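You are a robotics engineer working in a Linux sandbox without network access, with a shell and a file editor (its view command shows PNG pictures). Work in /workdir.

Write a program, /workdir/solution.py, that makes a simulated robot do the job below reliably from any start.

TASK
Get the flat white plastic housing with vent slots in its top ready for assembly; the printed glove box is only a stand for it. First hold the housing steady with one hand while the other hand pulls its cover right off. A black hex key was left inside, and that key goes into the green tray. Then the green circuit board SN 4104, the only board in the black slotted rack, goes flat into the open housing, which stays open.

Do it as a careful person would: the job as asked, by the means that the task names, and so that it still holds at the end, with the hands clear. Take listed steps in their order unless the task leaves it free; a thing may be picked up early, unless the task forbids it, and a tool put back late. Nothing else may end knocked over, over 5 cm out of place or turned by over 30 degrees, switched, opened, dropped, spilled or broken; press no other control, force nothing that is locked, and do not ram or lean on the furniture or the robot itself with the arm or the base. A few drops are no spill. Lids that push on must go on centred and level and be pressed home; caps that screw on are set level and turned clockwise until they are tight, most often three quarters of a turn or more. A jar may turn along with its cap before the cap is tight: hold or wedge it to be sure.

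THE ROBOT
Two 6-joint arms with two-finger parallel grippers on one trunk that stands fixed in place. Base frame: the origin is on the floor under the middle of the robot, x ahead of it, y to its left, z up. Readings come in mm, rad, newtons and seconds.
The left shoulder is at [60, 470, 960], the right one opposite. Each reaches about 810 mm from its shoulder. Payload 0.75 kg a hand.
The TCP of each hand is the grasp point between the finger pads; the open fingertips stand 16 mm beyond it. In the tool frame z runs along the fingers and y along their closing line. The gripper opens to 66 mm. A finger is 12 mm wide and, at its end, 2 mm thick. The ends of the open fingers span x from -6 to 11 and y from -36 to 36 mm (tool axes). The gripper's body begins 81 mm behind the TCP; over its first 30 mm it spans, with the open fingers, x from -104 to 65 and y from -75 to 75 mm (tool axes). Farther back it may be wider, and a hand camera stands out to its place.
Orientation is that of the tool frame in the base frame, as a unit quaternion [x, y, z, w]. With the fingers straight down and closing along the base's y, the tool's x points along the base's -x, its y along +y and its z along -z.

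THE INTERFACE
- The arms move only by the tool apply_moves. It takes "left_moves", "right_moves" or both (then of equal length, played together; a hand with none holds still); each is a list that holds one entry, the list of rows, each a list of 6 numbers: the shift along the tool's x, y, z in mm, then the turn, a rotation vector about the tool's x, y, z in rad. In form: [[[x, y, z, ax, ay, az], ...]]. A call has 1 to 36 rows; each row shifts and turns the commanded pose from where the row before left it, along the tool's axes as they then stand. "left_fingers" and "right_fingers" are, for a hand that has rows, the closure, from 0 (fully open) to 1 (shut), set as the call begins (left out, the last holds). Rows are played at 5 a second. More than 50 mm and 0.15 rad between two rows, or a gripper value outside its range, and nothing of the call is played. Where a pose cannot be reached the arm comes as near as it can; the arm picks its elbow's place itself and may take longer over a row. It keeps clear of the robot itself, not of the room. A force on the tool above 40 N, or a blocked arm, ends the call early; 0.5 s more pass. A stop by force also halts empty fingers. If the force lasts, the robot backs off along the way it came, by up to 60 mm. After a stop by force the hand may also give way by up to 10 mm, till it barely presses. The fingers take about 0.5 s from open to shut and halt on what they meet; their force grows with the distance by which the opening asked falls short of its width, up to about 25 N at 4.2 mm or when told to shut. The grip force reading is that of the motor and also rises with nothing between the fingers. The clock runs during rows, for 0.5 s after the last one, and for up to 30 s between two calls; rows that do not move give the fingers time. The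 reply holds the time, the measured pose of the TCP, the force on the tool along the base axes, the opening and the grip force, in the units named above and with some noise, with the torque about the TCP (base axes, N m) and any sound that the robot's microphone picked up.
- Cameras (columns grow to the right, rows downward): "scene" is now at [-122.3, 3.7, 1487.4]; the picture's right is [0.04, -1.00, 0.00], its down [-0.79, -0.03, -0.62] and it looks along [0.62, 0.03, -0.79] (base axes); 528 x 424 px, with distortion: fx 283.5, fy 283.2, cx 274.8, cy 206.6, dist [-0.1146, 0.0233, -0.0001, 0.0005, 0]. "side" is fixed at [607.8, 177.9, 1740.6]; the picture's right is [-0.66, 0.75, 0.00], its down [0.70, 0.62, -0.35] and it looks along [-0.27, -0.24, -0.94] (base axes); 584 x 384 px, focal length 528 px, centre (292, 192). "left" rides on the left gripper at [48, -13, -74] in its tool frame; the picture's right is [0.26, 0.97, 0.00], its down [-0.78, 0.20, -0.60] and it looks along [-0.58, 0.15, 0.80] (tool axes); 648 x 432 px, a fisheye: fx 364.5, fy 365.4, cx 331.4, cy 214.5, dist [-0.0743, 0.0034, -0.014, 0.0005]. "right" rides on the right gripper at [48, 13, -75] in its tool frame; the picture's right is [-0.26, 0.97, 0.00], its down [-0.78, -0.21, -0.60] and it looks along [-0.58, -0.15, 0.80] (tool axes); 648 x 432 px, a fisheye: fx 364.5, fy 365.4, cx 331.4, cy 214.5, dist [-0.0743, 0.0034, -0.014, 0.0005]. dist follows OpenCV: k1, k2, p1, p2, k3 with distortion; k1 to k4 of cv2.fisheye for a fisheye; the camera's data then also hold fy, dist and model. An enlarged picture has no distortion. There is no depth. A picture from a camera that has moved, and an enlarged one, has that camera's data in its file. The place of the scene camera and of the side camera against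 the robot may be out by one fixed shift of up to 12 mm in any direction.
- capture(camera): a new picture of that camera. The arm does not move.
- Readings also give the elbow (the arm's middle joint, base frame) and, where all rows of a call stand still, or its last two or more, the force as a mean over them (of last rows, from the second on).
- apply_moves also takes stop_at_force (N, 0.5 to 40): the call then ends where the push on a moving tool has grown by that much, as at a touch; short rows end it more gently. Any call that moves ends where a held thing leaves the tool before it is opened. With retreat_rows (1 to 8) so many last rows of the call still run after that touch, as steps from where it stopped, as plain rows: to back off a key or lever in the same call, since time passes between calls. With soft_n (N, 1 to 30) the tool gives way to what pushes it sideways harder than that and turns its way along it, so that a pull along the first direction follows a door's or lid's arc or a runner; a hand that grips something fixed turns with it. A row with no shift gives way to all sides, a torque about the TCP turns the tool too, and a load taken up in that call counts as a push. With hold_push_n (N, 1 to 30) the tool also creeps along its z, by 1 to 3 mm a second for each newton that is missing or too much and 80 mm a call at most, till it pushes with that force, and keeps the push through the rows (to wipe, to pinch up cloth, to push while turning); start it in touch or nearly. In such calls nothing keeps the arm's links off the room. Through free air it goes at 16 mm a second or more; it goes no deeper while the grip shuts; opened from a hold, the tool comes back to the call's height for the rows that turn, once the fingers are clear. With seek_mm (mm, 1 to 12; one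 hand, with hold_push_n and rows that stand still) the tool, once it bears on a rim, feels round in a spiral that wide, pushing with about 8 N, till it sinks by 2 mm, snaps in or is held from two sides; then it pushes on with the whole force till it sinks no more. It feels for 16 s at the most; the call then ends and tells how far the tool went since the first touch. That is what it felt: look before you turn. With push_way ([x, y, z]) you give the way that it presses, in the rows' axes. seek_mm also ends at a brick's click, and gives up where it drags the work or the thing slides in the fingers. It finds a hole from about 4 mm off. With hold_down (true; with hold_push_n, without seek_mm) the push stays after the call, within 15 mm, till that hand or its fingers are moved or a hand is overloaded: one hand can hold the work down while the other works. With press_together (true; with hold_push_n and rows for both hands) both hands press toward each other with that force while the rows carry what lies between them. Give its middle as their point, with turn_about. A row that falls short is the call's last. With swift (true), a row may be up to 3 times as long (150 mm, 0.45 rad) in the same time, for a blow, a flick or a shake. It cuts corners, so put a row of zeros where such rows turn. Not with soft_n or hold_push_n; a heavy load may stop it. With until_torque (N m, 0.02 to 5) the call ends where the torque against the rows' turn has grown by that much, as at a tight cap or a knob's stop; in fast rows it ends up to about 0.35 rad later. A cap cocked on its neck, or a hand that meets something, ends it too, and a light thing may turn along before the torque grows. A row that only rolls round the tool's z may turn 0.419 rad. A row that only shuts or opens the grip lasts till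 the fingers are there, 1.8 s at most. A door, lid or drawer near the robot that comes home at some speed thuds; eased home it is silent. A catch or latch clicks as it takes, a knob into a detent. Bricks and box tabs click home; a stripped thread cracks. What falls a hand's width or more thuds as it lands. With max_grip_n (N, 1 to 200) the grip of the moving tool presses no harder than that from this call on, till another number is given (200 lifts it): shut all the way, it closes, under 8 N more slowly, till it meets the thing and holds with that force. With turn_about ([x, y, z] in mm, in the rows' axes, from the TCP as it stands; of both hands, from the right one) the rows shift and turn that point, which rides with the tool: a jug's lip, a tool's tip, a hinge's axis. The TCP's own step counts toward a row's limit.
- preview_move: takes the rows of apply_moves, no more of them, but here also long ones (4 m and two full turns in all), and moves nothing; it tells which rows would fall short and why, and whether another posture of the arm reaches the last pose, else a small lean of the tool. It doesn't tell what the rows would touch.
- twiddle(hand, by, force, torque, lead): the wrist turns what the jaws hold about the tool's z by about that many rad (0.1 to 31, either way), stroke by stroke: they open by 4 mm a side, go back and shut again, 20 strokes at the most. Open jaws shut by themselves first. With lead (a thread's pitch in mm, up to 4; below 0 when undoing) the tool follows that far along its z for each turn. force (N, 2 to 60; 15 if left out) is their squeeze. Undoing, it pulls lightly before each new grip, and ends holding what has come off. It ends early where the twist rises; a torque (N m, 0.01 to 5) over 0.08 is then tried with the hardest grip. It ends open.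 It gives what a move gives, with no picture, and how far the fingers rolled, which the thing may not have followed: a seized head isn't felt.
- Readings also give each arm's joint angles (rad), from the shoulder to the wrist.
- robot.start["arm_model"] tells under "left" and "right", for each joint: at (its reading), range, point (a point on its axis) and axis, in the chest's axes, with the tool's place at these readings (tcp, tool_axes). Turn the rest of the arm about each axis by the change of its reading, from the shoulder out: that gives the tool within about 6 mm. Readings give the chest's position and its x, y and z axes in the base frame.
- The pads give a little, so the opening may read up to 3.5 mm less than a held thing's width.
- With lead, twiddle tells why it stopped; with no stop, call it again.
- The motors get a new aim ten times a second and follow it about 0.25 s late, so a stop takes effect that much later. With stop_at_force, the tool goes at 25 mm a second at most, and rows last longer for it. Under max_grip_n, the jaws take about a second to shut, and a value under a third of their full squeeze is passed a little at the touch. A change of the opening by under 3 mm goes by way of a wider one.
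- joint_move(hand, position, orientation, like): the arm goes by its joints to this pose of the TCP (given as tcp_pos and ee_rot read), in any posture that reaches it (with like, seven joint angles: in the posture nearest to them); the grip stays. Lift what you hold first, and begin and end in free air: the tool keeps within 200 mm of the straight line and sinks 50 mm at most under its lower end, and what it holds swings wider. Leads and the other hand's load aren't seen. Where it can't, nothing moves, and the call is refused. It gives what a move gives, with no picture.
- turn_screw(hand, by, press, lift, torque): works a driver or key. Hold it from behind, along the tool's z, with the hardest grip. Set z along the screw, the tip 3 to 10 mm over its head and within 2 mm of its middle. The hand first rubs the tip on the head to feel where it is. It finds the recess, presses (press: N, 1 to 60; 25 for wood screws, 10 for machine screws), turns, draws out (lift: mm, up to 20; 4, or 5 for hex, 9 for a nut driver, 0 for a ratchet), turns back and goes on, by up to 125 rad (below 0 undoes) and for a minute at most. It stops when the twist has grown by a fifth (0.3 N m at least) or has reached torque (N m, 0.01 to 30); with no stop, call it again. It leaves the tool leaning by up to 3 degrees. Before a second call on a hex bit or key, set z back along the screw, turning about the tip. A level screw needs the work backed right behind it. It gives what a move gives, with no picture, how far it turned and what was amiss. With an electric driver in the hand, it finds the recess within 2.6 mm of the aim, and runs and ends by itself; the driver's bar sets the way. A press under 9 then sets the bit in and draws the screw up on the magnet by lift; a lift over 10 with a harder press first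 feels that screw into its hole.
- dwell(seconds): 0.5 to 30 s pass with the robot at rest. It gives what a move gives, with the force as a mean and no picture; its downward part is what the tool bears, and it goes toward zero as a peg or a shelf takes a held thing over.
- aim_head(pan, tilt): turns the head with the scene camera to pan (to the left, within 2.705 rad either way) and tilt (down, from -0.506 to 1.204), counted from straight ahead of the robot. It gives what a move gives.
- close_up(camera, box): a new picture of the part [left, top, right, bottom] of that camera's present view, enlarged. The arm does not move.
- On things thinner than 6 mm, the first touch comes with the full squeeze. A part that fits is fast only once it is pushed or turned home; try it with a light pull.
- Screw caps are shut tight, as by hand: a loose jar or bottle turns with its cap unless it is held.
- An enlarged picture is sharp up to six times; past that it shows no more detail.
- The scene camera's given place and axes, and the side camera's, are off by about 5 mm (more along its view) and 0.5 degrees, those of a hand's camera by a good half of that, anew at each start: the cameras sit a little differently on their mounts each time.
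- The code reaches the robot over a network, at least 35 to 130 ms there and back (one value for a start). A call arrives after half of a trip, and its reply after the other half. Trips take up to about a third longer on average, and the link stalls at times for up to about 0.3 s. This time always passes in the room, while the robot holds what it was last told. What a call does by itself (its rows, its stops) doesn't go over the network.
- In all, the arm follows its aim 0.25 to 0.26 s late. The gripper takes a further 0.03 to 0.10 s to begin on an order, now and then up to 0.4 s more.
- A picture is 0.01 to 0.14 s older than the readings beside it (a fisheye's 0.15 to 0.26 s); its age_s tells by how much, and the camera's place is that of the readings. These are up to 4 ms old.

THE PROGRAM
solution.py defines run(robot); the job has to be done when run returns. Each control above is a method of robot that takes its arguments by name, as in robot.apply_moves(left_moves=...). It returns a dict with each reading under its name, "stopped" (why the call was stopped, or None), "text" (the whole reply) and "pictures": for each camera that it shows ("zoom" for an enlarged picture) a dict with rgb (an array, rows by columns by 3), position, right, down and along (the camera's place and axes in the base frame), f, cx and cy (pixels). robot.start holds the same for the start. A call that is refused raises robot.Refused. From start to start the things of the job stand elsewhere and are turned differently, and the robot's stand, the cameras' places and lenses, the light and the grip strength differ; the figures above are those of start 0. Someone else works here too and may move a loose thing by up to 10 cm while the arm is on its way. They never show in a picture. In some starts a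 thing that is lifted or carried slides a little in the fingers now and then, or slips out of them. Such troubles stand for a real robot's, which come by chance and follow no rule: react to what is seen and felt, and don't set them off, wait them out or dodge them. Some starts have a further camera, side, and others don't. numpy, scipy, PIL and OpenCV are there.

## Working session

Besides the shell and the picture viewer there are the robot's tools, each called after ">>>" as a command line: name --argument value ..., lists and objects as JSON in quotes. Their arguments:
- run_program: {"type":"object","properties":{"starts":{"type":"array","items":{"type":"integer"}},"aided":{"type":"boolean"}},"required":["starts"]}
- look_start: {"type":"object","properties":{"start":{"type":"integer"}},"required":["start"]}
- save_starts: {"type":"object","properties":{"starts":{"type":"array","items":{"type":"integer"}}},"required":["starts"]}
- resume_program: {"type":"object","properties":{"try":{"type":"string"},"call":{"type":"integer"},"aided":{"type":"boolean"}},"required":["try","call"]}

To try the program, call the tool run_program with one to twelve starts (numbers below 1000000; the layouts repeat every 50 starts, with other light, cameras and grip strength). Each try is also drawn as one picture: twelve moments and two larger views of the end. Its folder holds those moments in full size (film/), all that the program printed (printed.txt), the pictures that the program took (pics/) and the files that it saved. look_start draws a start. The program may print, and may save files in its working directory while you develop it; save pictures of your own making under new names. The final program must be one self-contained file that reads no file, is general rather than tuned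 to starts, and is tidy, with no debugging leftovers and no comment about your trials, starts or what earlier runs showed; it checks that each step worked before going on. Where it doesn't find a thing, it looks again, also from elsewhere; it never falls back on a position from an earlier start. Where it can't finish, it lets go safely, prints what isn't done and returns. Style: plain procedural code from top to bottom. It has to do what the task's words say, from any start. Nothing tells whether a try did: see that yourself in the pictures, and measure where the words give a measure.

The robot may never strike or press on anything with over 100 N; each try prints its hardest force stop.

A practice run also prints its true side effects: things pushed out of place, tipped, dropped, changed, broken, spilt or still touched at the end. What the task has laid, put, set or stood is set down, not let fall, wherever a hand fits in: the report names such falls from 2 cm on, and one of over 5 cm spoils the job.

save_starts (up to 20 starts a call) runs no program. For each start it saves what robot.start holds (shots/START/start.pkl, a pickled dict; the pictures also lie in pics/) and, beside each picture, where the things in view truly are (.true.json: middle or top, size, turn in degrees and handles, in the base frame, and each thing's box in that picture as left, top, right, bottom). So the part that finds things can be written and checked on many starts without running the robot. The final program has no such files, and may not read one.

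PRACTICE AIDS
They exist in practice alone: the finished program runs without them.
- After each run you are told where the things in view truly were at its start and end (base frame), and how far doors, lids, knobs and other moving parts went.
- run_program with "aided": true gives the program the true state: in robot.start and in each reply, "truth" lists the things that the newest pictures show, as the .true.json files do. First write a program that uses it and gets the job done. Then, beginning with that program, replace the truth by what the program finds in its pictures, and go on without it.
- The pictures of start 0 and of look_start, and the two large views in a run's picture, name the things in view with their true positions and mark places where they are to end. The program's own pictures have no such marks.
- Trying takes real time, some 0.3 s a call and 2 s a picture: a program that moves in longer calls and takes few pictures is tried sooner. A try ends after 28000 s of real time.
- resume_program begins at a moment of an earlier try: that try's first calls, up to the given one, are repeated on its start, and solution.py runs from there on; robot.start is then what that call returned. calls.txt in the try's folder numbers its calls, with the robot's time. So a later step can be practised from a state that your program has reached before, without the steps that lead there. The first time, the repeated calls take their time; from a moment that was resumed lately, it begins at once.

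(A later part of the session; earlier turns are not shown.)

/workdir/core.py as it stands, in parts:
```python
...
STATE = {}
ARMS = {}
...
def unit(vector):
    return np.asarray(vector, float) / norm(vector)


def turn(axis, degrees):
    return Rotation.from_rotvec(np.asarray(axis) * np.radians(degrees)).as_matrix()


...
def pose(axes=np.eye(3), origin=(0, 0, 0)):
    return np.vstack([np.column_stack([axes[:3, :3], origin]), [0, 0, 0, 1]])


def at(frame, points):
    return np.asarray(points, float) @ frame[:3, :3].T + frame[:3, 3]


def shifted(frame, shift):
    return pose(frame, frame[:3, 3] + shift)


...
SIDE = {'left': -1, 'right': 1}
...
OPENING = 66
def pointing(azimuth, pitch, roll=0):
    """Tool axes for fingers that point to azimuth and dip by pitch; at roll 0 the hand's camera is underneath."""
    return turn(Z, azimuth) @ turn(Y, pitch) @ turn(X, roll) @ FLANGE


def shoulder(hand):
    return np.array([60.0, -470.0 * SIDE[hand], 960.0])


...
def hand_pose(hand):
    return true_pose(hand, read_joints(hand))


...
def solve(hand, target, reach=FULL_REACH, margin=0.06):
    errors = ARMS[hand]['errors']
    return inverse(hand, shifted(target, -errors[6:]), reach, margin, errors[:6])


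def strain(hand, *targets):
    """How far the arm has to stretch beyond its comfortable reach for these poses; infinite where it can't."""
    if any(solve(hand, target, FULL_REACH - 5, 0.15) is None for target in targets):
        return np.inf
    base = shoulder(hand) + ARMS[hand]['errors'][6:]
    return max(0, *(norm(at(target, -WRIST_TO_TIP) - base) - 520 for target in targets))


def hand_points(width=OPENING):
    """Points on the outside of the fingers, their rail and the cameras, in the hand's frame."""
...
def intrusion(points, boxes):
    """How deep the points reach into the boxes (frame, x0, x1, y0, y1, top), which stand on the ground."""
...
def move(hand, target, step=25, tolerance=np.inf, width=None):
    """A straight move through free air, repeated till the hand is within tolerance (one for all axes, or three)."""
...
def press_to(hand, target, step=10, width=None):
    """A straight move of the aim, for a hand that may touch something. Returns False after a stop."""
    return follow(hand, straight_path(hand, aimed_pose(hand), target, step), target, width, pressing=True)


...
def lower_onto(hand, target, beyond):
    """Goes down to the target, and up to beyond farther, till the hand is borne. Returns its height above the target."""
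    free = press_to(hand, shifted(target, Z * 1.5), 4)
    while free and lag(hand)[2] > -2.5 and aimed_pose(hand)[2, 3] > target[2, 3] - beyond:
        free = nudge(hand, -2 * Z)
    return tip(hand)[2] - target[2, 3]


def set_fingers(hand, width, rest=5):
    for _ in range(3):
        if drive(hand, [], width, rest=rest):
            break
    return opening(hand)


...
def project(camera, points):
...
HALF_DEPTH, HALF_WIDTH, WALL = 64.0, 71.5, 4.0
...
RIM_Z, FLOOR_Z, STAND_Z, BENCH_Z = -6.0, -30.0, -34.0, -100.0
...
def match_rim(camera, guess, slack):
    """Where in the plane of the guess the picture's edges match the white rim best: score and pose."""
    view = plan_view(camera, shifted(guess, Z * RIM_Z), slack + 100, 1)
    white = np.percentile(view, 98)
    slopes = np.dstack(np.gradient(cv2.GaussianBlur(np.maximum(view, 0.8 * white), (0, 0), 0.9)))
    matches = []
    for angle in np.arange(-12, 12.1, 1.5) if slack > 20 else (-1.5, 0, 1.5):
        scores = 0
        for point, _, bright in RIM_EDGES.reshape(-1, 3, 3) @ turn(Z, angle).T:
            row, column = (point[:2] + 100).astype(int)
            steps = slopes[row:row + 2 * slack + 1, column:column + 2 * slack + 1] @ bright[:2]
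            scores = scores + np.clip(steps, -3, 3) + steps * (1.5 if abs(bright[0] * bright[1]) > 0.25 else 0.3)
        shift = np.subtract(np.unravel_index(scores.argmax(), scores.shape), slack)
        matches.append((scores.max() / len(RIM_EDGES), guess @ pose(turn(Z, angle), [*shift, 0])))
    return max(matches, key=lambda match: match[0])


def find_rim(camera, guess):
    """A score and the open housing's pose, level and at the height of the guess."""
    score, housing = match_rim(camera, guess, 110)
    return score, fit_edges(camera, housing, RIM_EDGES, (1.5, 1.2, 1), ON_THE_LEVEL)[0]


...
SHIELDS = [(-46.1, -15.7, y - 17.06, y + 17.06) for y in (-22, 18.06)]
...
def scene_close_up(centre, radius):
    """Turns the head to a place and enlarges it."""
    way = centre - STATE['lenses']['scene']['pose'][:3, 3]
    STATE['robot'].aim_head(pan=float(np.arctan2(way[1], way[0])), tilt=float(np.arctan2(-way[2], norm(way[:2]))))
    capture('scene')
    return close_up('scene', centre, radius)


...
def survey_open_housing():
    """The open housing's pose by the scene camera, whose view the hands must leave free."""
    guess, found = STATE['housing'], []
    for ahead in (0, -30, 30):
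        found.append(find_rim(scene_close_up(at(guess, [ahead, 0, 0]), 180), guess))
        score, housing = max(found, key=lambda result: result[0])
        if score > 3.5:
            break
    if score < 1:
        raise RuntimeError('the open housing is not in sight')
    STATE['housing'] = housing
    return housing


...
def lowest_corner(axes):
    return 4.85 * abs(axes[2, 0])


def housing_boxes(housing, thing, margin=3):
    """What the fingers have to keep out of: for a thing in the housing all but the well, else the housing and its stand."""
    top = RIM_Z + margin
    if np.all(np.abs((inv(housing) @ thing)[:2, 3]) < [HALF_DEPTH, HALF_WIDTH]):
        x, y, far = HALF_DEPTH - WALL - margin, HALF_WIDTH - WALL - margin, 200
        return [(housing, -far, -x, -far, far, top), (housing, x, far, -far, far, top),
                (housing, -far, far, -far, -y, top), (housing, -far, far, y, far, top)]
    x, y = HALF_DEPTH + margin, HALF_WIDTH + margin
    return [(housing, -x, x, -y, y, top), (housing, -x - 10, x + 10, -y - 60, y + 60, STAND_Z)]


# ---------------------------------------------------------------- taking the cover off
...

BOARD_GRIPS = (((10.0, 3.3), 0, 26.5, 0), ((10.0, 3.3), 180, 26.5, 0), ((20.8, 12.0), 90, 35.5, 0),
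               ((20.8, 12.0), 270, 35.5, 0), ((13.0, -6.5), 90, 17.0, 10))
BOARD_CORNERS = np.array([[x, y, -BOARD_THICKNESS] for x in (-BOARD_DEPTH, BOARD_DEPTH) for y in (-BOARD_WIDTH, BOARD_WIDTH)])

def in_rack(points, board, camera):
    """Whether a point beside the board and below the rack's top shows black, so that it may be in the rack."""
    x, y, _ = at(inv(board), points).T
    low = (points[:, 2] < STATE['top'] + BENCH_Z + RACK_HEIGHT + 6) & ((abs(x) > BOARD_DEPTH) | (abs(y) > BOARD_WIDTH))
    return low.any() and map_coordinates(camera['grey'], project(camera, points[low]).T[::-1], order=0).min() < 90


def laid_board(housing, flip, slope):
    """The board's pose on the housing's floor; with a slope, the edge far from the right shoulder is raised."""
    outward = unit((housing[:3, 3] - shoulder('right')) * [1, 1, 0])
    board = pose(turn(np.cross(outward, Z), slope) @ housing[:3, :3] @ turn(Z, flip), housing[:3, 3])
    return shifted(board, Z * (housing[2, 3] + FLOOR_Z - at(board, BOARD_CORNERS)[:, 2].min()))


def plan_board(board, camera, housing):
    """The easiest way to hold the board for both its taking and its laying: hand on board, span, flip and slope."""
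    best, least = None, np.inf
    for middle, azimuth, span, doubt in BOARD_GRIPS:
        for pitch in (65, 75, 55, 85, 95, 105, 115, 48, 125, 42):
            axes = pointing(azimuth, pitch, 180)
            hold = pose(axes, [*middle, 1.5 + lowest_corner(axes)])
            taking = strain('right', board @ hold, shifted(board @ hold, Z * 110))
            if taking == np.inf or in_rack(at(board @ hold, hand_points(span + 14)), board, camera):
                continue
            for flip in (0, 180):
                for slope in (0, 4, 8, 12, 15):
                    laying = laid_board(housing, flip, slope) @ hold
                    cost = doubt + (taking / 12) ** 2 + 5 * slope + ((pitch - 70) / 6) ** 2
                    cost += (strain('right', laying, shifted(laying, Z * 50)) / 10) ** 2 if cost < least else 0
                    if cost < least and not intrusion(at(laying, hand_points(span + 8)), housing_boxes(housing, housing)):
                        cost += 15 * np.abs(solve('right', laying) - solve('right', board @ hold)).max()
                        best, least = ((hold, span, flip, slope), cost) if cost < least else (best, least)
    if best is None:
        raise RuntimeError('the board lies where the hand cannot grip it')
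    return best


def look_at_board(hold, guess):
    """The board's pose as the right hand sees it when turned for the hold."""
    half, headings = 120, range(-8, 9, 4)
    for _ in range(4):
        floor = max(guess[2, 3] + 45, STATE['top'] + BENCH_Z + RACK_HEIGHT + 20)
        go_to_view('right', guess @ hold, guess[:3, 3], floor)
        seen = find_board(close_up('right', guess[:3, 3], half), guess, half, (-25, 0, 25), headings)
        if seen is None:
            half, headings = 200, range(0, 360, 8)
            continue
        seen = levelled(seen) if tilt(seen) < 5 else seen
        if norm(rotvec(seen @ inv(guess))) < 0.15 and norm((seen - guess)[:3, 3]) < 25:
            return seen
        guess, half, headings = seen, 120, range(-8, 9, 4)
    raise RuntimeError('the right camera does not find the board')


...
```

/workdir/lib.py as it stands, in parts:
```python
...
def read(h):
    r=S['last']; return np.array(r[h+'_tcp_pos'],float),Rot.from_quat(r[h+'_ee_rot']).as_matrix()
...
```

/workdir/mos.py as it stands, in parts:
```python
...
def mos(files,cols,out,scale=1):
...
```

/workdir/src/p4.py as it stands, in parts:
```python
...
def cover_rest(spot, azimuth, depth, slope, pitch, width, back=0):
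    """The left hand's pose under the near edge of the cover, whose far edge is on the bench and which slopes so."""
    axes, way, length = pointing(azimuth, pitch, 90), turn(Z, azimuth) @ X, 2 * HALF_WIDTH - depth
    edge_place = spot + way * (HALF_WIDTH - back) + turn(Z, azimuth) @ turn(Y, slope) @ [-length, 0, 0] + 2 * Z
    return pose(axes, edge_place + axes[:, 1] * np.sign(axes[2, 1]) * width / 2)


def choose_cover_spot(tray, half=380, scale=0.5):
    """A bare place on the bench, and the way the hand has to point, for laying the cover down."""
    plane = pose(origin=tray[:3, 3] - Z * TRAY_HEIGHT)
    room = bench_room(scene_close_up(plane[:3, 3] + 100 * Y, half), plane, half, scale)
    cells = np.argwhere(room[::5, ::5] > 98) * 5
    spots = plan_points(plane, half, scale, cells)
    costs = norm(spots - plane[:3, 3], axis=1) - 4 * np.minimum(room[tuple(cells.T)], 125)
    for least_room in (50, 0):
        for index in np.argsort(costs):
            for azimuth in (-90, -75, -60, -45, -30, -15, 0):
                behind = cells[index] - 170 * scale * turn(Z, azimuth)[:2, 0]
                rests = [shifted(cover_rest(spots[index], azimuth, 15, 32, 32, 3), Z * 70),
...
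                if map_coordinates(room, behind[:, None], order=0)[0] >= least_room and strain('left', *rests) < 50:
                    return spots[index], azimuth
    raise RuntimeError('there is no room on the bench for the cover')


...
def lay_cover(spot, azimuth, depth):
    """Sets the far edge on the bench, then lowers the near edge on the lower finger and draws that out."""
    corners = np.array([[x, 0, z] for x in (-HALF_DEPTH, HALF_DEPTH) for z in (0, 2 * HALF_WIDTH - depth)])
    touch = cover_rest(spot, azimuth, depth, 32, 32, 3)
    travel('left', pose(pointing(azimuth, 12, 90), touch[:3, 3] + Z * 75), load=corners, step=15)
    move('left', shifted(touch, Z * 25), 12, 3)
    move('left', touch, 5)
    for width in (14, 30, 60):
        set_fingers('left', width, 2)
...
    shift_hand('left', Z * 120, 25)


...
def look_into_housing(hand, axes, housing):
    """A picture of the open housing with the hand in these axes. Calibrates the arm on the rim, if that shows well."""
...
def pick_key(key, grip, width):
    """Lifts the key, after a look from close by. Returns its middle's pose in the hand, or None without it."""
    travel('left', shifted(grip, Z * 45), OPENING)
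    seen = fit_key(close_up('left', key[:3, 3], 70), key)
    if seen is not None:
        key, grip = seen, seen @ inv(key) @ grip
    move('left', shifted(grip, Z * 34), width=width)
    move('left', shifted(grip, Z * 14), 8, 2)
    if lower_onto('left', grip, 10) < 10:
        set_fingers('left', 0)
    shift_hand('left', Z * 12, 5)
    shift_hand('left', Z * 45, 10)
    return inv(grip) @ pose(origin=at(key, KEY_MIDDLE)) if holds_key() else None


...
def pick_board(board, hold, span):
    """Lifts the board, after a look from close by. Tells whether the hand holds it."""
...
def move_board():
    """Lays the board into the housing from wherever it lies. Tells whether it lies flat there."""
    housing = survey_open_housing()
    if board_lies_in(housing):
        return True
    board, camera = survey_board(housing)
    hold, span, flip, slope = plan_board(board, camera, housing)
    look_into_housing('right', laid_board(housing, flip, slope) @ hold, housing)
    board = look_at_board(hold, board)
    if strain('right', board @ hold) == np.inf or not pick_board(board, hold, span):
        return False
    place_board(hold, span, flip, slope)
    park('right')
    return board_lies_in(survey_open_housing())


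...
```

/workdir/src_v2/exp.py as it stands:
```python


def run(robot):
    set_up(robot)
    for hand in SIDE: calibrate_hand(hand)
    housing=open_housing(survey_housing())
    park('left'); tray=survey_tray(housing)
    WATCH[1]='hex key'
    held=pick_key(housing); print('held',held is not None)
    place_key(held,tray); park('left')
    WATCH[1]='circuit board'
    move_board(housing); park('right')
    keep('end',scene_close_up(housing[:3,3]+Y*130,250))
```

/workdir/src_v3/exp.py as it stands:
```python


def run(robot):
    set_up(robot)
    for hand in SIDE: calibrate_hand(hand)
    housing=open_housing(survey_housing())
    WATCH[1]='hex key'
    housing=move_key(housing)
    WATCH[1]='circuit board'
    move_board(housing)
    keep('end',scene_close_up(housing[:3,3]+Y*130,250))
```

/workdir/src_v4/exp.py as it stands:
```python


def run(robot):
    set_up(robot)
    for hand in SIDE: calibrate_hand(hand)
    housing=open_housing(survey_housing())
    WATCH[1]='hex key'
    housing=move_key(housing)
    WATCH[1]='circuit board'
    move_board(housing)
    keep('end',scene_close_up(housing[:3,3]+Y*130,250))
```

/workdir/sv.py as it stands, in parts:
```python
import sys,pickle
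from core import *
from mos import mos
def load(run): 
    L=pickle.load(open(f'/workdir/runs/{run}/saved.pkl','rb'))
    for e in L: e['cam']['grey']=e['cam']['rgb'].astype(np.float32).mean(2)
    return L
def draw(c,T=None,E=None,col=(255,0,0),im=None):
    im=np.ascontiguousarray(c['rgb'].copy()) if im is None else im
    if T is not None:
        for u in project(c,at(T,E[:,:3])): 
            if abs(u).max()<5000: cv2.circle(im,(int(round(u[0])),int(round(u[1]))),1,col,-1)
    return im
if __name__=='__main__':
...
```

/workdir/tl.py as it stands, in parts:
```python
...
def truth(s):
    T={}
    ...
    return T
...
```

View /workdir/a.png

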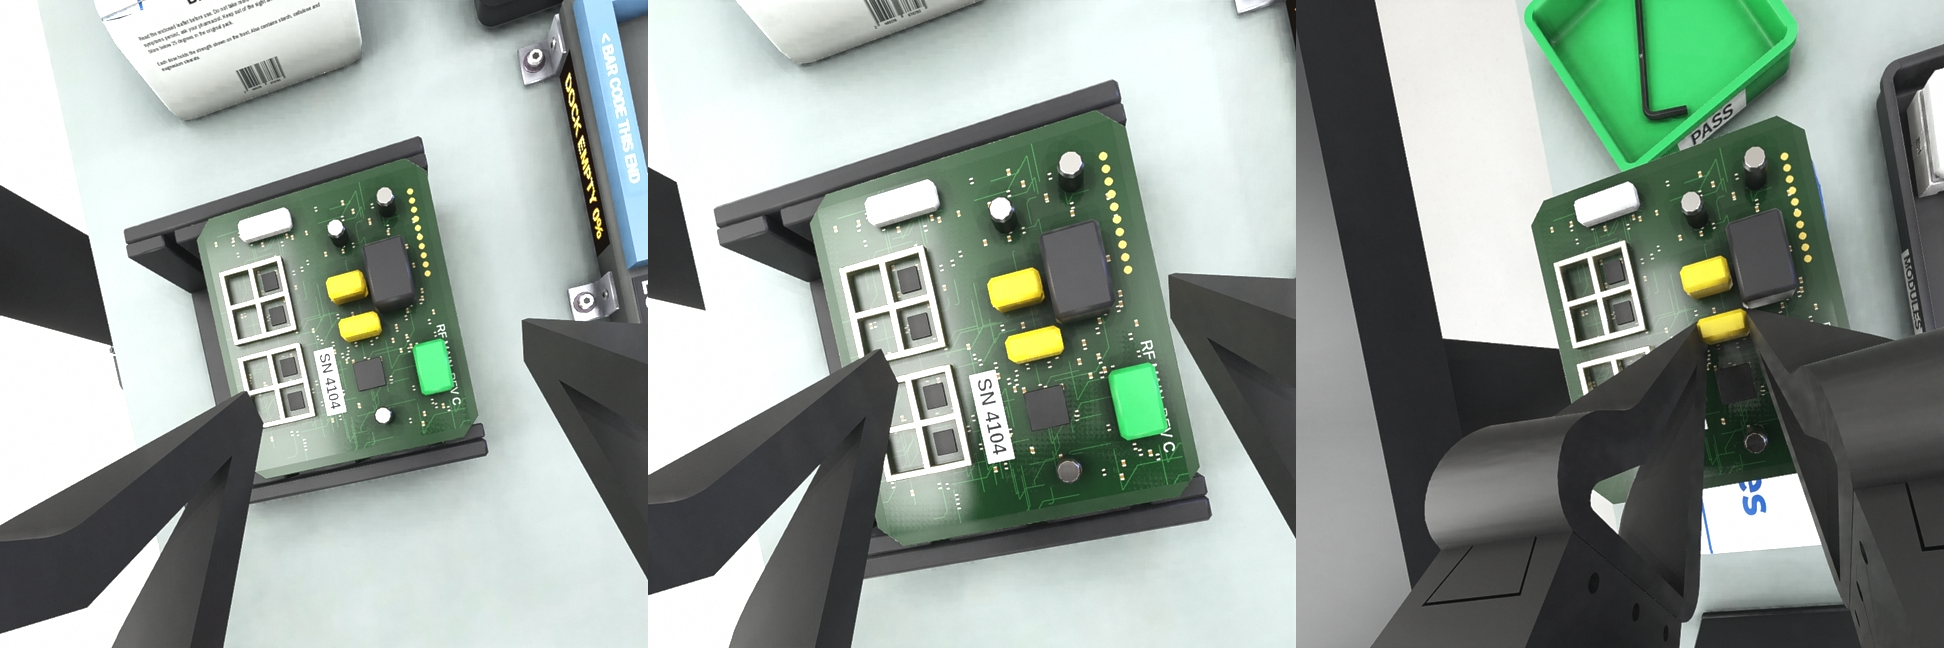

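```bash
cd /workdir; cat > an26.py <<'E'
from sv import *
PARTS=[(3,19,7.5,16.5,10),(4.5,21.5,-10,-2,10),(21.5,38.5,0.5,23.5,14),(31,44,-41,-21,9),(8.8,15.2,32.8,39.2,11),(31.8,38.2,39.8,46.2,11),(11.8,18.2,-49.2,-42.8,11),(-32,-8,45,54,6)]+[(*s,4) for s in SHIELDS]
ims=[]
for run,i in (('029_start0',28),('030_start26',29),('030_start81',32)):
    e=load(run)[i]; c=e['cam']; B=e['seen']; im=cv2.resize(c['rgb'],None,fx=2,fy=2,interpolation=cv2.INTER_CUBIC)
    for x0,x1,y0,y1,h in PARTS:
        for z,col in ((0,(0,128,255)),(h,(255,0,0))):
            p=(project(c,at(B,[[x0,y0,z],[x0,y1,z],[x1,y1,z],[x1,y0,z]]))+.25)*2
            cv2.polylines(im,[p.round().astype(np.int32)],True,col,1)
    m=(project(c,at(B,[15,0,5]))[0]*2).astype(int); ims.append(im[max(m[1]-380,0):m[1]+380,max(m[0]-320,0):m[0]+320].copy())
mos(ims,3,'a.png',1.0)
E
python3 an26.py; cat mos.py
```

```text
import sys,numpy as np
from PIL import Image
def mos(files,cols,out,scale=1):
    ims=[np.array(Image.open(f).convert('RGB')) if isinstance(f,str) else f for f in files]
    h=max(i.shape[0] for i in ims); w=max(i.shape[1] for i in ims)
    rows=(len(ims)+cols-1)//cols
    M=np.zeros((h*rows,w*cols,3),np.uint8)
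    for k,i in enumerate(ims): M[k//cols*h:k//cols*h+i.shape[0],k%cols*w:k%cols*w+i.shape[1]]=i
    I=Image.fromarray(M)
    if scale!=1: I=I.resize((int(I.width*scale),int(I.height*scale)),Image.LANCZOS)
    I.save(out)
if __name__=='__main__':
    mos(sys.argv[3:],int(sys.argv[1]),'/workdir/a.png',float(sys.argv[2]))
```

View /workdir/a.png

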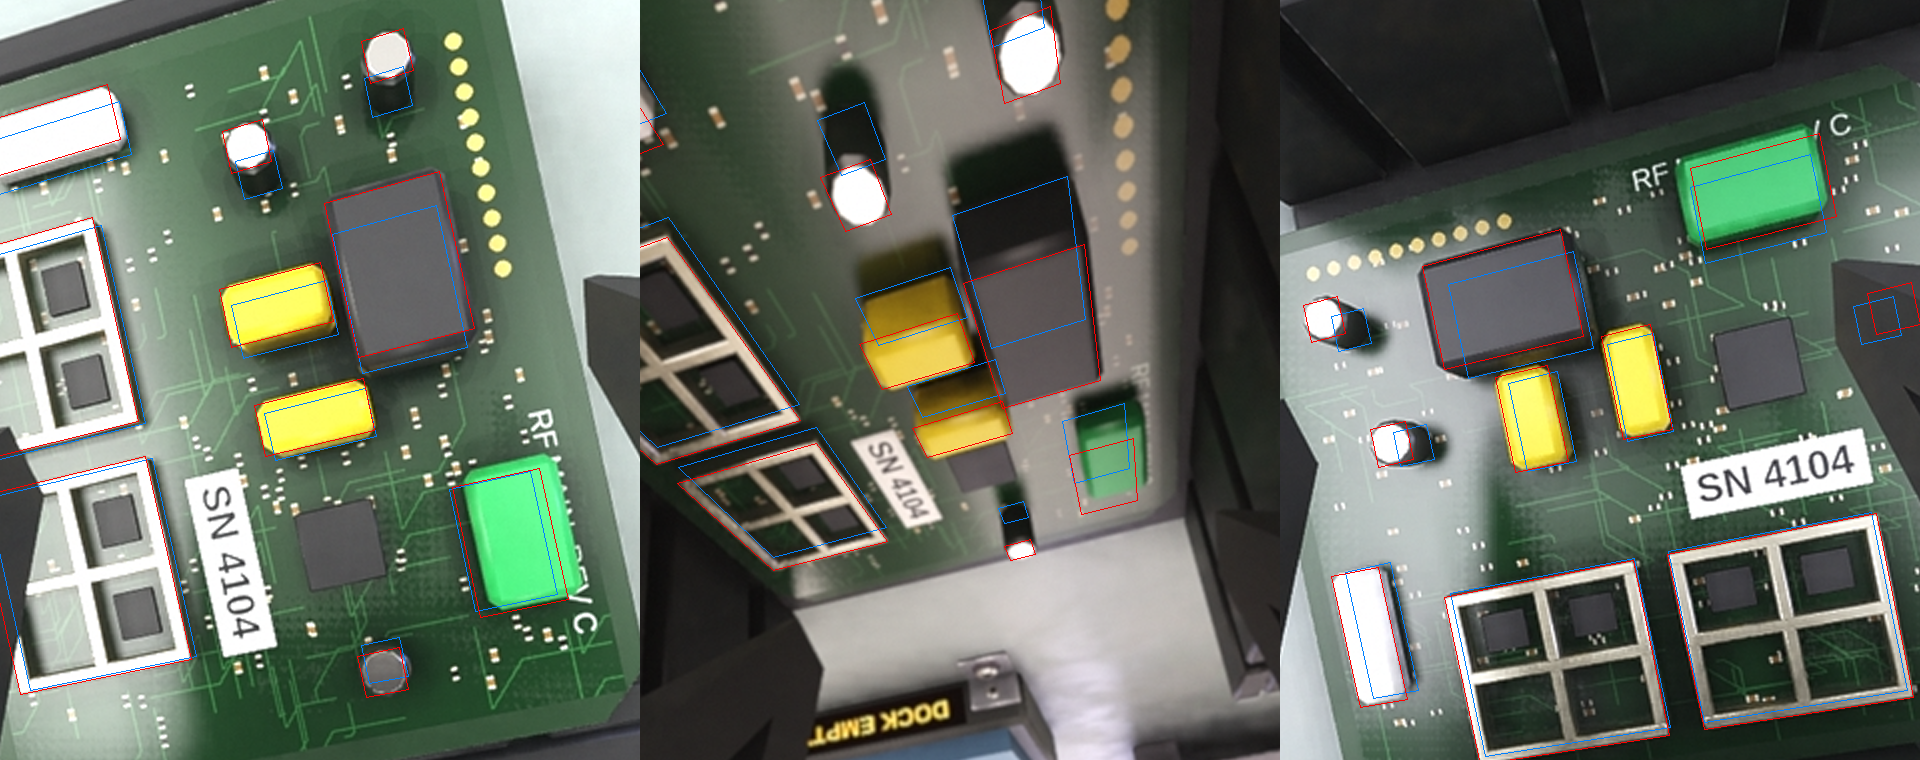

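```bash
cd /workdir; python3 - <<'E'
def sub(s,start,end,new):
    a=s.index(start); b=s.index(end,a) if end else len(s)
    return s[:a]+new+s[b:]
s=open('src/p3.py').read()
s=sub(s,'def housing_boxes(',None,'''def housing_boxes(housing, thing, margin=3):
    """What the hand has to keep out of: for a thing in the housing its walls, else all of it and its stand."""
    top = RIM_Z + margin
    if np.all(np.abs((inv(housing) @ thing)[:2, 3]) < [HALF_DEPTH, HALF_WIDTH]):
        x, y = HALF_DEPTH - WALL - margin, HALF_WIDTH - WALL - margin
        return [(housing, -x - 25, -x, -y, y, top), (housing, x, x + 25, -y, y, top),
                (housing, -x - 25, x + 25, -y - 25, -y, top), (housing, -x - 25, x + 25, y, y + 25, top),
                (housing, -400, 400, -400, 400, STAND_Z + margin)]
    x, y = HALF_DEPTH + margin, HALF_WIDTH + margin
    return [(housing, -x, x, -y, y, top), (housing, -x - 10, x + 10, -y - 60, y + 60, STAND_Z)]
''')
s=s.replace('''        found.append(find_rim(scene_close_up(at(guess, [ahead, 0, 0]), 180), guess))''','''        found.append(find_rim(scene_close_up(at(guess, [ahead, 0, 0]), 180), guess))''')
open('src/p3.py','w').write(s)

s=open('src/p1.py').read()
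s=s.replace('''        shift = np.subtract(np.unravel_index(scores.argmax(), scores.shape), slack)
''','''        scores = scores * np.where(norm(np.indices(scores.shape) - slack, axis=0) < 16, 1, 0.75)
        shift = np.subtract(np.unravel_index(scores.argmax(), scores.shape), slack)
''').replace('''"""Where in the plane of the guess the picture's edges match the white rim best: score and pose."""''','''"""Where in the plane of the guess, and rather near it, the edges match the white rim best: score and pose."""''')
open('src/p1.py','w').write(s)

s=open('src/p4.py').read()
s=sub(s,'BOARD_GRIPS =','BOARD_CORNERS','''BOARD_GRIPS = (((10.0, 3.3), 0, 26.5, 0), ((20.8, 12.0), 90, 35.5, 0), ((13.0, -6.5), 90, 17.0, 10))
BOARD_PARTS = [(pose(), *part) for part in (
    (21.5, 38.5, 0.5, 23.5, 14), (33, 46, -40, -19, 9), (8, 16, 32, 40, 11), (31, 39, 39, 47, 11),
    (11, 19, -50, -42, 11), (-46, -15, -39, 35, 4))]
''')
s=sub(s,'def plan_board(','def look_at_board(','''def board_holds():
    """The ways to hold the board by its tall parts: the hand's pose on it, the span and how doubtful it is."""
    for middle, azimuth, span, doubt in BOARD_GRIPS:
        for back in (0, 180):
            for pitch in (65, 75, 60, 55, 85, 51, 47, 95, 105, 115, 125, 132):
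                axes = pointing(azimuth + back, pitch, 180)
                hold = pose(axes, [*middle, 1.5 + lowest_corner(axes)])
                if max(intrusion(at(hold, hand_points(span + gap)), BOARD_PARTS) for gap in (0, 7, 14)) < 0.5:
                    yield hold, span, doubt + ((pitch - 70) / 6) ** 2


def plan_board(board, camera, housing):
    """The easiest way to hold the board for both its taking and its laying: hand on board, span, flip and slope."""
    best, least, boxes = None, np.inf, housing_boxes(housing, housing)
    for hold, span, doubt in board_holds():
        taking = strain('right', board @ hold, shifted(board @ hold, Z * 110))
        if taking == np.inf or in_rack(at(board @ hold, hand_points(span + 14)), board, camera):
            continue
        for flip in (0, 180):
            for slope in (0, 3, 6, 9, 12, 15):
                laying = laid_board(housing, flip, slope) @ hold
                cost = doubt + (taking / 12) ** 2 + 5 * slope
                cost += (strain('right', laying, shifted(laying, Z * 45)) / 10) ** 2 if cost < least else 0
                if cost < least and not intrusion(at(laying, hand_points(span + 8)), boxes):
                    cost += 15 * np.abs(solve('right', laying) - solve('right', board @ hold)).max()
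                    best, least = ((hold, span, flip, slope), cost) if cost < least else (best, least)
    if best is None:
        raise RuntimeError('the board lies where the hand cannot grip it')
    return best


''')
open('src/p4.py','w').write(s)
E
./mk.sh exp.py; cat > an17.py <<'E'
from core import *
from tl import truth
import core,time,sys
STATE.update(top=900.)
for h in SIDE: ARMS[h]=dict(errors=np.zeros(9),mount=pose(origin=[44.5,13*SIDE[h],-90]))
print([(s,round(np.degrees(np.arctan2(h[1,2],h[0,2]))),round(np.degrees(np.arcsin(-h[2,2]))),int(h[2,0]>0)) for h,s,d in board_holds() if abs(h[2,2])<.85])
TURN=float(sys.argv[1])
for s in range(50):
    T=truth(s); H=pose(origin=[*T['board housing']['centre'][:2],900]); R=pose(origin=T['board rack']['centre']); b=T['circuit board']
    B=pose(turn(Z,b['yaw']+90),[*b['centre'][:2],b['foot_top_z'][0]+1.6])
    core.in_rack=lambda p,board,c: intrusion(p,[(R,-78,78,57,76,36),(R,-78,78,-76,-57,36)])>0 and B[2,3]<850
    right, left = (norm((H[:3, 3] - shoulder(hand))[:2]) for hand in ('right', 'left'))
    shift = (np.clip(right - 630, 0, 36) * unit([-0.45, -0.9, 0]) if right > left else np.clip(left - 640, 0, 36) * unit([-0.45, 0.9, 0]))
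    o=[]
    for extra in (0,8):
      H2=shifted(H,shift+extra*unit([1,1,0]))@pose(turn(Z,-np.clip((right-660)/3,0,TURN)))
      try:
        hold,span,flip,slope=plan_board(B,None,H2); L=laid_board(H2,flip,slope)@hold
        z=hold[:3,2]; o.append(f"{'A' if span>30 else 'C' if span>20 else 'B'} p{np.degrees(np.arcsin(-z[2])):.0f}{'' if hold[2,0]>0 else 'u'} f{flip} s{slope} {strain('right',B@hold):.0f}/{strain('right',L):.0f} j{np.abs(solve('right',L)-solve('right',B@hold)).max():.1f}")
      except RuntimeError as e: o.append('NONE')
    if B[2,3]<850 or right>640 or 'NONE' in o: print(s,H[:2,3].round(),int(right),int(B[2,3]),b['yaw'],*o,sep=' | ')
E
python3 an17.py 0; python3 an17.py 12 | awk -F'|' '$3>665'
```

```text
[(26.5, 0, 55, 1), (26.5, 0, 51, 1), (26.5, 0, 47, 1), (26.5, 0, 55, 0), (26.5, 0, 48, 0), (35.5, 90, 55, 1), (35.5, 90, 51, 1), (35.5, 90, 47, 1), (35.5, -90, 55, 0), (35.5, -90, 48, 0), (35.5, -90, 55, 1), (35.5, -90, 51, 1), (35.5, -90, 47, 1), (35.5, 90, 55, 0), (35.5, 90, 48, 0), (17.0, 90, 55, 1), (17.0, 90, 51, 1), (17.0, 90, 55, 0), (17.0, 90, 48, 0)]
1 | [490. 113.] | 724 | 861 | -90.0 | B p51 f0 s6 0/57 j0.6 | B p51 f0 s9 0/57 j0.6
6 | [440. 120.] | 701 | 861 | -90.0 | B p51 f0 s0 0/45 j0.7 | B p51 f0 s0 0/53 j0.8
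7 | [354.  50.] | 597 | 807 | 2.0 | B p60 f0 s0 0/0 j1.8 | B p60 f0 s0 0/4 j1.8
8 | [460.  50.] | 656 | 861 | -90.0 | B p51 f0 s0 0/20 j0.6 | B p51 f0 s0 0/28 j0.6
11 | [440.  54.] | 647 | 861 | -90.0 | B p51 f0 s0 0/16 j0.7 | B p51 f0 s0 0/24 j0.7
12 | [521. 100.] | 733 | 861 | -90.0 | B p51 f0 s9 1/63 j0.5 | B p51 f0 s12 1/63 j0.5
13 | [390. 139.] | 692 | 861 | -90.0 | B p51 f0 s0 0/28 j0.7 | B p51 f0 s0 0/35 j0.8
14 | [340. -74.] | 484 | 801 | 54.0 | C p75 f180 s0 0/7 j0.6 | C p85 f180 s0 0/0 j0.6
15 | [490.  74.] | 693 | 861 | -90.0 | B p51 f0 s0 0/49 j0.6 | B p51 f0 s0 0/57 j0.7
17 | [390. 124.] | 679 | 861 | -90.0 | B p51 f0 s0 0/16 j0.7 | B p51 f0 s0 0/24 j0.7
18 | [367. 100.] | 647 | 801 | 64.0 | A p75 f180 s0 0/51 j0.5 | A p75 f180 s3 0/48 j0.5
19 | [490.  43.] | 669 | 861 | -90.0 | B p51 f0 s0 0/29 j0.6 | B p51 f0 s0 0/37 j0.6
20 | [440.  81.] | 669 | 861 | -90.0 | B p51 f0 s0 0/17 j0.6 | B p51 f0 s0 0/25 j0.7
21 | [390. 111.] | 668 | 861 | -90.0 | B p51 f0 s0 0/6 j0.7 | B p51 f0 s0 0/14 j0.7
22 | [440. 104.] | 688 | 861 | -90.0 | B p51 f0 s0 0/33 j0.7 | B p51 f0 s0 0/41 j0.7
25 | [374.  50.] | 607 | 801 | 179.0 | A p75 f180 s0 49/30 j2.1 | A p75 f180 s0 49/37 j2.1
26 | [490.  95.] | 710 | 807 | 1.0 | C p55 f0 s15 0/56 j3.1 | C p48u f0 s15 0/58 j3.4
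28 | [440.  98.] | 683 | 861 | -90.0 | B p51 f0 s0 0/29 j0.7 | B p51 f0 s0 0/37 j0.7
29 | [390. 134.] | 688 | 801 | -92.0 | B p51 f0 s0 0/24 j1.1 | B p51 f0 s0 0/32 j1.2
30 | [440.  49.] | 643 | 861 | -90.0 | B p51 f0 s0 0/16 j0.7 | B p51 f0 s0 0/24 j0.7
31 | [440.  10.] | 612 | 807 | 0.0 | B p55 f0 s0 17/12 j1.6 | B p55 f0 s0 17/20 j1.6
32 | [378.  50.] | 609 | 807 | 0.0 | C p47 f0 s0 0/37 j2.4 | C p47 f0 s0 0/45 j2.5
34 | [440.  54.] | 647 | 861 | -90.0 | B p51 f0 s0 0/16 j0.7 | B p51 f0 s0 0/24 j0.7
38 | [390.  94.] | 653 | 861 | -90.0 | B p51 f0 s0 0/5 j0.7 | B p51 f0 s0 0/13 j0.8
41 | [490.  46.] | 671 | 861 | -90.0 | B p51 f0 s0 0/31 j0.6 | B p51 f0 s0 0/39 j0.6
43 | [390.  80.] | 641 | 861 | -90.0 | B p51 f0 s0 0/6 j0.8 | B p51 f0 s0 0/14 j0.8
44 | [373.  50.] | 606 | 807 | 0.0 | C p47 f0 s0 0/36 j2.4 | C p47 f0 s0 0/43 j2.5
45 | [449. 100.] | 690 | 861 | -90.0 | B p51 f0 s0 0/37 j0.6 | B p51 f0 s0 0/44 j0.7
48 | [356. 100.] | 642 | 801 | -98.0 | B p55 f0 s0 0/11 j0.8 | B p51 f0 s0 0/8 j0.8
1 | [490. 113.] | 724 | 861 | -90.0 | B p51 f0 s0 0/53 j0.8 | B p51 f0 s0 0/61 j0.9
6 | [440. 120.] | 701 | 861 | -90.0 | B p51 f0 s0 0/25 j0.9 | B p51 f0 s0 0/33 j0.9
12 | [521. 100.] | 733 | 861 | -90.0 | B p51 f0 s3 1/58 j0.7 | B p51 f0 s6 1/57 j0.7
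13 | [390. 139.] | 692 | 861 | -90.0 | B p51 f0 s0 0/12 j1.0 | B p51 f0 s0 0/19 j1.0
15 | [490.  74.] | 693 | 861 | -90.0 | B p51 f0 s0 0/28 j0.8 | B p51 f0 s0 0/36 j0.8
17 | [390. 124.] | 679 | 861 | -90.0 | B p51 f0 s0 0/6 j0.9 | B p51 f0 s0 0/13 j0.9
19 | [490.  43.] | 669 | 861 | -90.0 | B p51 f0 s0 0/23 j0.6 | B p51 f0 s0 0/31 j0.6
20 | [440.  81.] | 669 | 861 | -90.0 | B p51 f0 s0 0/11 j0.7 | B p51 f0 s0 0/19 j0.7
21 | [390. 111.] | 668 | 861 | -90.0 | B p55 f0 s0 0/12 j0.8 | B p51 f0 s0 0/9 j0.8
22 | [440. 104.] | 688 | 861 | -90.0 | B p51 f0 s0 0/17 j0.8 | B p51 f0 s0 0/25 j0.9
26 | [490.  95.] | 710 | 807 | 1.0 | NONE | NONE
28 | [440.  98.] | 683 | 861 | -90.0 | B p51 f0 s0 0/15 j0.8 | B p51 f0 s0 0/23 j0.8
29 | [390. 134.] | 688 | 801 | -92.0 | B p51 f0 s0 0/9 j1.4 | B p51 f0 s0 0/17 j1.4
41 | [490.  46.] | 671 | 861 | -90.0 | B p51 f0 s0 0/23 j0.6 | B p51 f0 s0 0/31 j0.6
45 | [449. 100.] | 690 | 861 | -90.0 | B p51 f0 s0 0/19 j0.8 | B p51 f0 s0 0/27 j0.9
```

```bash
cd /workdir; python3 - <<'E'
s=open('src/p4.py').read()
def rep(a,b):
    global s
    assert a in s,a
    s=s.replace(a,b)
rep("cover_rest(spots[index], azimuth, 15, 0, 50, 60, 35)]","cover_rest(spots[index], azimuth, 15, 0, 70, OPENING, 40)]")
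rep('''    for width in (14, 30, 60):
        set_fingers('left', width, 2)
    press_to('left', cover_rest(spot, azimuth, depth, 12, 42, 60), 6)
    press_to('left', cover_rest(spot, azimuth, depth, 1, 50, 60, 6), 5)
    press_to('left', cover_rest(spot, azimuth, depth, 0.5, 50, 60, 35), 4)
''','''    for width in (14, 30, OPENING):
        set_fingers('left', width, 2)
    for slope, pitch, back in ((11, 46, 0), (1, 62, 8), (0.5, 70, 40)):
        press_to('left', cover_rest(spot, azimuth, depth, slope, pitch, OPENING, back), 5)
''')
rep('''    if lower_onto('left', grip, 10) < 10:
        set_fingers('left', 0)
''','''    if lower_onto('left', grip, 10) < 10:
        move('left', hand_pose('left'))
        set_fingers('left', 0)
''')
rep('''    hold, span, flip, slope = plan_board(board, camera, housing)
    look_into_housing('right', laid_board(housing, flip, slope) @ hold, housing)
    board = look_at_board(hold, board)
    if strain('right', board @ hold) == np.inf or not pick_board(board, hold, span):
''','''    hold, _, flip, _ = plan_board(board, camera, housing)
    look_into_housing('right', laid_board(housing, flip, 0) @ hold, housing)
    board = look_at_board(hold, board)
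    hold, span, flip, slope = plan_board(board, camera, housing)
    if not pick_board(board, hold, span):
''')
open('src/p4.py','w').write(s)
E
./mk.sh exp.py; python3 - <<'E'
from sv import *
L=load('030_start81')
for i,ref in ((13,(431,7.5)),(25,(436,6)),(27,(436,6)),(33,(436.5,6)),(34,(436.5,6))):
    print(i,[ (round(float(r[0]),1),r[1][:2,3].round()) for r in (find_rim(L[i]['cam'],pose(origin=[ref[0]+dx,ref[1]+dy,910.5])) for dx,dy in ((0,0),(-8,6)))])
E
```

```text
13 [(2.1, array([431.,   8.])), (2.1, array([431.,   8.]))]
25 [(2.2, array([436.,   6.])), (2.2, array([436.,   6.]))]
27 [(2.1, array([436.,   6.])), (2.1, array([436.,   6.]))]
33 [(2.2, array([437.,   6.])), (2.2, array([437.,   6.]))]
34 [(2.1, array([437.,   6.])), (2.1, array([437.,   6.]))]
```

>>> run_program --starts '[12,26,25,14]' --aided true

```text
start 12: the program ran to its end; ended at 402 s after 222 calls; force stops 0; side effects: none; picture: runs/031_start12/film.png
truly, at the start (base frame, mm): board housing middle [521.0, 100.0, 880.0], turned -90.0 degrees; green pass tray top [518.0, 351.0, 804.0], turned 72.0 degrees; circuit board middle [539.0, -170.0, 868.0], turned -90.0 degrees; near housing well top [521.0, 100.0, 870.0], turned -90.0 degrees; housing cover middle [521.0, 100.0, 897.0], turned -90.0 degrees; board rack middle [521.0, -170.0, 830.0], turned -90.0 degrees; box of nitrile gloves middle [521.0, 100.0, 833.0], turned -90.0 degrees; pass tray middle [518.0, 351.0, 812.0], turned 72.0 degrees
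truly, at the end (base frame, mm): board housing middle [506.0, 65.0, 880.0], turned -89.0 degrees; hex key middle [518.0, 348.0, 806.0], turned -93.0 degrees; green pass tray top [518.0, 351.0, 804.0], turned 72.0 degrees; circuit board middle [506.0, 64.0, 878.0], turned -89.0 degrees; near housing well top [506.0, 65.0, 870.0], turned -89.0 degrees; housing cover middle [489.0, 605.0, 803.0], turned -90.0 degrees
truly, parts that move: belt direction switch turns from -25 (shut) to 25 (open) degrees: -25 at the start, -25 to -25 on the way, -25 at the end; shuttle switch turns from -25 (shut) to 25 (open) degrees: -25 at the start, -25 to -25 on the way, -25 at the end; belt stop button slides from 0 (shut) to 4 (open) mm: -0 at the start, -0 to -0 on the way, -0 at the end; reset button slides from 0 (shut) to 4 (open) mm: -0 at the start, -0 to -0 on the way, -0 at the end; belt start button slides from 0 (shut) to 4 (open) mm: -0 at the start, -0 to -0 on the way, -0 at the end; belt speed dial turns from 0 (shut) to 180 (open) degrees: 90 at the start, 90 to 90 on the way, 90 at the end; firmware button slides from 0 (shut) to 4 (open) mm: -0 at the start, -0 to -0 on the way, -0 at the end; main switch turns from 0 (shut) to 90 (open) degrees: 90 at the start, 90 to 90 on the way, 90 at the end
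Done: the cover is off, the key is in the tray and the board lies in the housing.

start 26: the program ran to its end; ended at 350 s after 199 calls; force stops 0; side effects: none; picture: runs/031_start26/film.png
truly, at the start (base frame, mm): board housing middle [490.0, 95.0, 880.0], turned -90.0 degrees; green pass tray top [526.0, 406.0, 804.0], turned 48.0 degrees; circuit board middle [493.0, -176.0, 814.0], turned 1.0 degrees; near housing well top [490.0, 95.0, 870.0], turned -90.0 degrees; housing cover middle [490.0, 95.0, 897.0], turned -90.0 degrees; board rack middle [490.0, -175.0, 830.0], turned -90.0 degrees; box of nitrile gloves middle [490.0, 95.0, 833.0], turned -90.0 degrees; pass tray middle [526.0, 406.0, 812.0], turned 48.0 degrees; belt direction switch middle [678.0, 350.0, 886.0], turned to -25.0 degrees (shut -25.0, open 25.0); radio module middle [682.0, 220.0, 819.0], turned -2.0 degrees; parts tray middle [682.0, 125.0, 811.0], turned -90.0 degrees; belt stop button middle [690.0, 410.0, 868.0], slid to -0.0 (shut 0.0, open 4.0)
truly, at the end (base frame, mm): board housing middle [472.0, 64.0, 880.0], turned -89.0 degrees; hex key middle [526.0, 403.0, 806.0], turned -88.0 degrees; green pass tray top [526.0, 406.0, 804.0], turned 48.0 degrees; circuit board middle [472.0, 66.0, 878.0], turned -89.0 degrees; near housing well top [472.0, 64.0, 870.0], turned -89.0 degrees; housing cover middle [494.0, 672.0, 803.0], turned -74.0 degrees
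truly, parts that move: belt direction switch turns from -25 (shut) to 25 (open) degrees: -25 at the start, -25 to -25 on the way, -25 at the end; belt stop button slides from 0 (shut) to 4 (open) mm: -0 at the start, -0 to -0 on the way, -0 at the end; shuttle switch turns from -25 (shut) to 25 (open) degrees: -25 at the start, -25 to -25 on the way, -25 at the end; belt start button slides from 0 (shut) to 4 (open) mm: -0 at the start, -0 to -0 on the way, -0 at the end; reset button slides from 0 (shut) to 4 (open) mm: -0 at the start, -0 to -0 on the way, -0 at the end; belt speed dial turns from 0 (shut) to 180 (open) degrees: 90 at the start, 90 to 90 on the way, 90 at the end; main switch turns from 0 (shut) to 90 (open) degrees: 90 at the start, 90 to 90 on the way, 90 at the end; firmware button slides from 0 (shut) to 4 (open) mm: -0 at the start, -0 to -0 on the way, -0 at the end
Done: the cover is off, the key is in the tray and the board lies in the housing.

start 25: the program ran to its end; ended at 335 s after 187 calls; force stops 0; side effects: none; picture: runs/031_start25/film.png
truly, at the start (base frame, mm): board housing middle [374.0, 50.0, 880.0], turned -90.0 degrees; green pass tray top [447.0, 363.0, 804.0], turned 147.0 degrees; circuit board middle [516.0, -239.0, 808.0], turned 179.0 degrees; near housing well top [374.0, 50.0, 870.0], turned -90.0 degrees; housing cover middle [374.0, 50.0, 897.0], turned -90.0 degrees; box of nitrile gloves middle [374.0, 50.0, 833.0], turned -90.0 degrees; pass tray middle [447.0, 363.0, 812.0], turned 147.0 degrees; radio module middle [566.0, 175.0, 819.0], turned -2.0 degrees; board rack middle [374.0, -220.0, 830.0], turned -90.0 degrees; parts tray middle [566.0, 80.0, 811.0], turned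 -90.0 degrees; belt direction switch middle [628.0, 350.0, 886.0], turned to -25.0 degrees (shut -25.0, open 25.0); belt stop button middle [640.0, 410.0, 868.0], slid to -0.0 (shut 0.0, open 4.0); shuttle switch middle [703.0, 350.0, 886.0], turned to -25.0 degrees (shut -25.0, open 25.0); belt start button middle [640.0, 465.0, 868.0], slid to -0.0 (shut 0.0, open 4.0); reset button middle [712.0, 410.0, 868.0], slid to -0.0 (shut 0.0, open 4.0)
truly, at the end (base frame, mm): board housing middle [370.0, 46.0, 880.0], turned -90.0 degrees; hex key middle [448.0, 361.0, 806.0], turned -90.0 degrees; green pass tray top [447.0, 363.0, 804.0], turned 147.0 degrees; circuit board middle [370.0, 48.0, 878.0], turned -90.0 degrees; near housing well top [370.0, 46.0, 870.0], turned -90.0 degrees; housing cover middle [424.0, 625.0, 803.0], turned -91.0 degrees; pass tray middle [447.0, 363.0, 812.0], turned 147.0 degrees
truly, parts that move: belt direction switch turns from -25 (shut) to 25 (open) degrees: -25 at the start, -25 to -25 on the way, -25 at the end; belt stop button slides from 0 (shut) to 4 (open) mm: -0 at the start, -0 to -0 on the way, -0 at the end; shuttle switch turns from -25 (shut) to 25 (open) degrees: -25 at the start, -25 to -25 on the way, -25 at the end; belt start button slides from 0 (shut) to 4 (open) mm: -0 at the start, -0 to -0 on the way, -0 at the end; reset button slides from 0 (shut) to 4 (open) mm: -0 at the start, -0 to -0 on the way, -0 at the end; firmware button slides from 0 (shut) to 4 (open) mm: -0 at the start, -0 to -0 on the way, -0 at the end; main switch turns from 0 (shut) to 90 (open) degrees: 90 at the start, 90 to 90 on the way, 90 at the end; kitchen scale tare button slides from 0 (shut) to 2 (open) mm: -0 at the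 start, -0 to -0 on the way, -0 at the end
Done: the cover is off, the key is in the tray and the board lies in the housing.

start 14: the program ran to its end; ended at 337 s after 207 calls; force stops 0; side effects: none; picture: runs/031_start14/film.png
truly, at the start (base frame, mm): board housing middle [340.0, -74.0, 880.0], turned -90.0 degrees; green pass tray top [317.0, 232.0, 804.0], turned 17.0 degrees; circuit board middle [499.0, -290.0, 808.0], turned 54.0 degrees; near housing well top [340.0, -74.0, 870.0], turned -90.0 degrees; housing cover middle [340.0, -74.0, 897.0], turned -90.0 degrees; belt direction switch middle [528.0, 150.0, 886.0], turned to -25.0 degrees (shut -25.0, open 25.0); pass tray middle [317.0, 232.0, 812.0], turned 17.0 degrees; box of nitrile gloves middle [340.0, -74.0, 833.0], turned -90.0 degrees; belt stop button middle [540.0, 210.0, 868.0], slid to -0.0 (shut 0.0, open 4.0); radio module middle [532.0, 51.0, 819.0], turned -2.0 degrees; belt start button middle [540.0, 265.0, 868.0], slid to -0.0 (shut 0.0, open 4.0); shuttle switch middle [603.0, 150.0, 886.0], turned to -25.0 degrees (shut -25.0, open 25.0); parts tray middle [532.0, -44.0, 811.0], turned -90.0 degrees; board rack middle [340.0, -344.0, 830.0], turned -90.0 degrees; reset button middle [612.0, 210.0, 868.0], slid to -0.0 (shut 0.0, open 4.0); main switch middle [545.0, 335.0, 874.0], turned to 90.0 degrees (shut 0.0, open 90.0)
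truly, at the end (base frame, mm): board housing middle [346.0, -76.0, 880.0], turned -89.0 degrees; hex key middle [317.0, 229.0, 806.0], turned -89.0 degrees; green pass tray top [318.0, 231.0, 804.0], turned 17.0 degrees; circuit board middle [345.0, -80.0, 878.0], turned 91.0 degrees; near housing well top [346.0, -76.0, 870.0], turned -89.0 degrees; housing cover middle [340.0, 486.0, 803.0], turned -90.0 degrees; board rack middle [340.0, -344.0, 830.0], turned -90.0 degrees; firmware button middle [535.0, -545.0, 833.0], slid to -0.0 (shut 0.0, open 4.0); kitchen scale tare button middle [514.0, 445.0, 819.0], slid to -0.0 (shut 0.0, open 2.0)
truly, parts that move: belt direction switch turns from -25 (shut) to 25 (open) degrees: -25 at the start, -25 to -25 on the way, -25 at the end; belt stop button slides from 0 (shut) to 4 (open) mm: -0 at the start, -0 to -0 on the way, -0 at the end; belt start button slides from 0 (shut) to 4 (open) mm: -0 at the start, -0 to -0 on the way, -0 at the end; shuttle switch turns from -25 (shut) to 25 (open) degrees: -25 at the start, -25 to -25 on the way, -25 at the end; reset button slides from 0 (shut) to 4 (open) mm: -0 at the start, -0 to -0 on the way, -0 at the end; main switch turns from 0 (shut) to 90 (open) degrees: 90 at the start, 90 to 90 on the way, 90 at the end; kitchen scale tare button slides from 0 (shut) to 2 (open) mm: -0 at the start, -0 to -0 on the way, -0 at the end; firmware button slides from 0 (shut) to 4 (open) mm: -0 at the start, -0 to -0 on the way, -0 at the end
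Done: the cover is off, the key is in the tray and the board lies in the housing.
```

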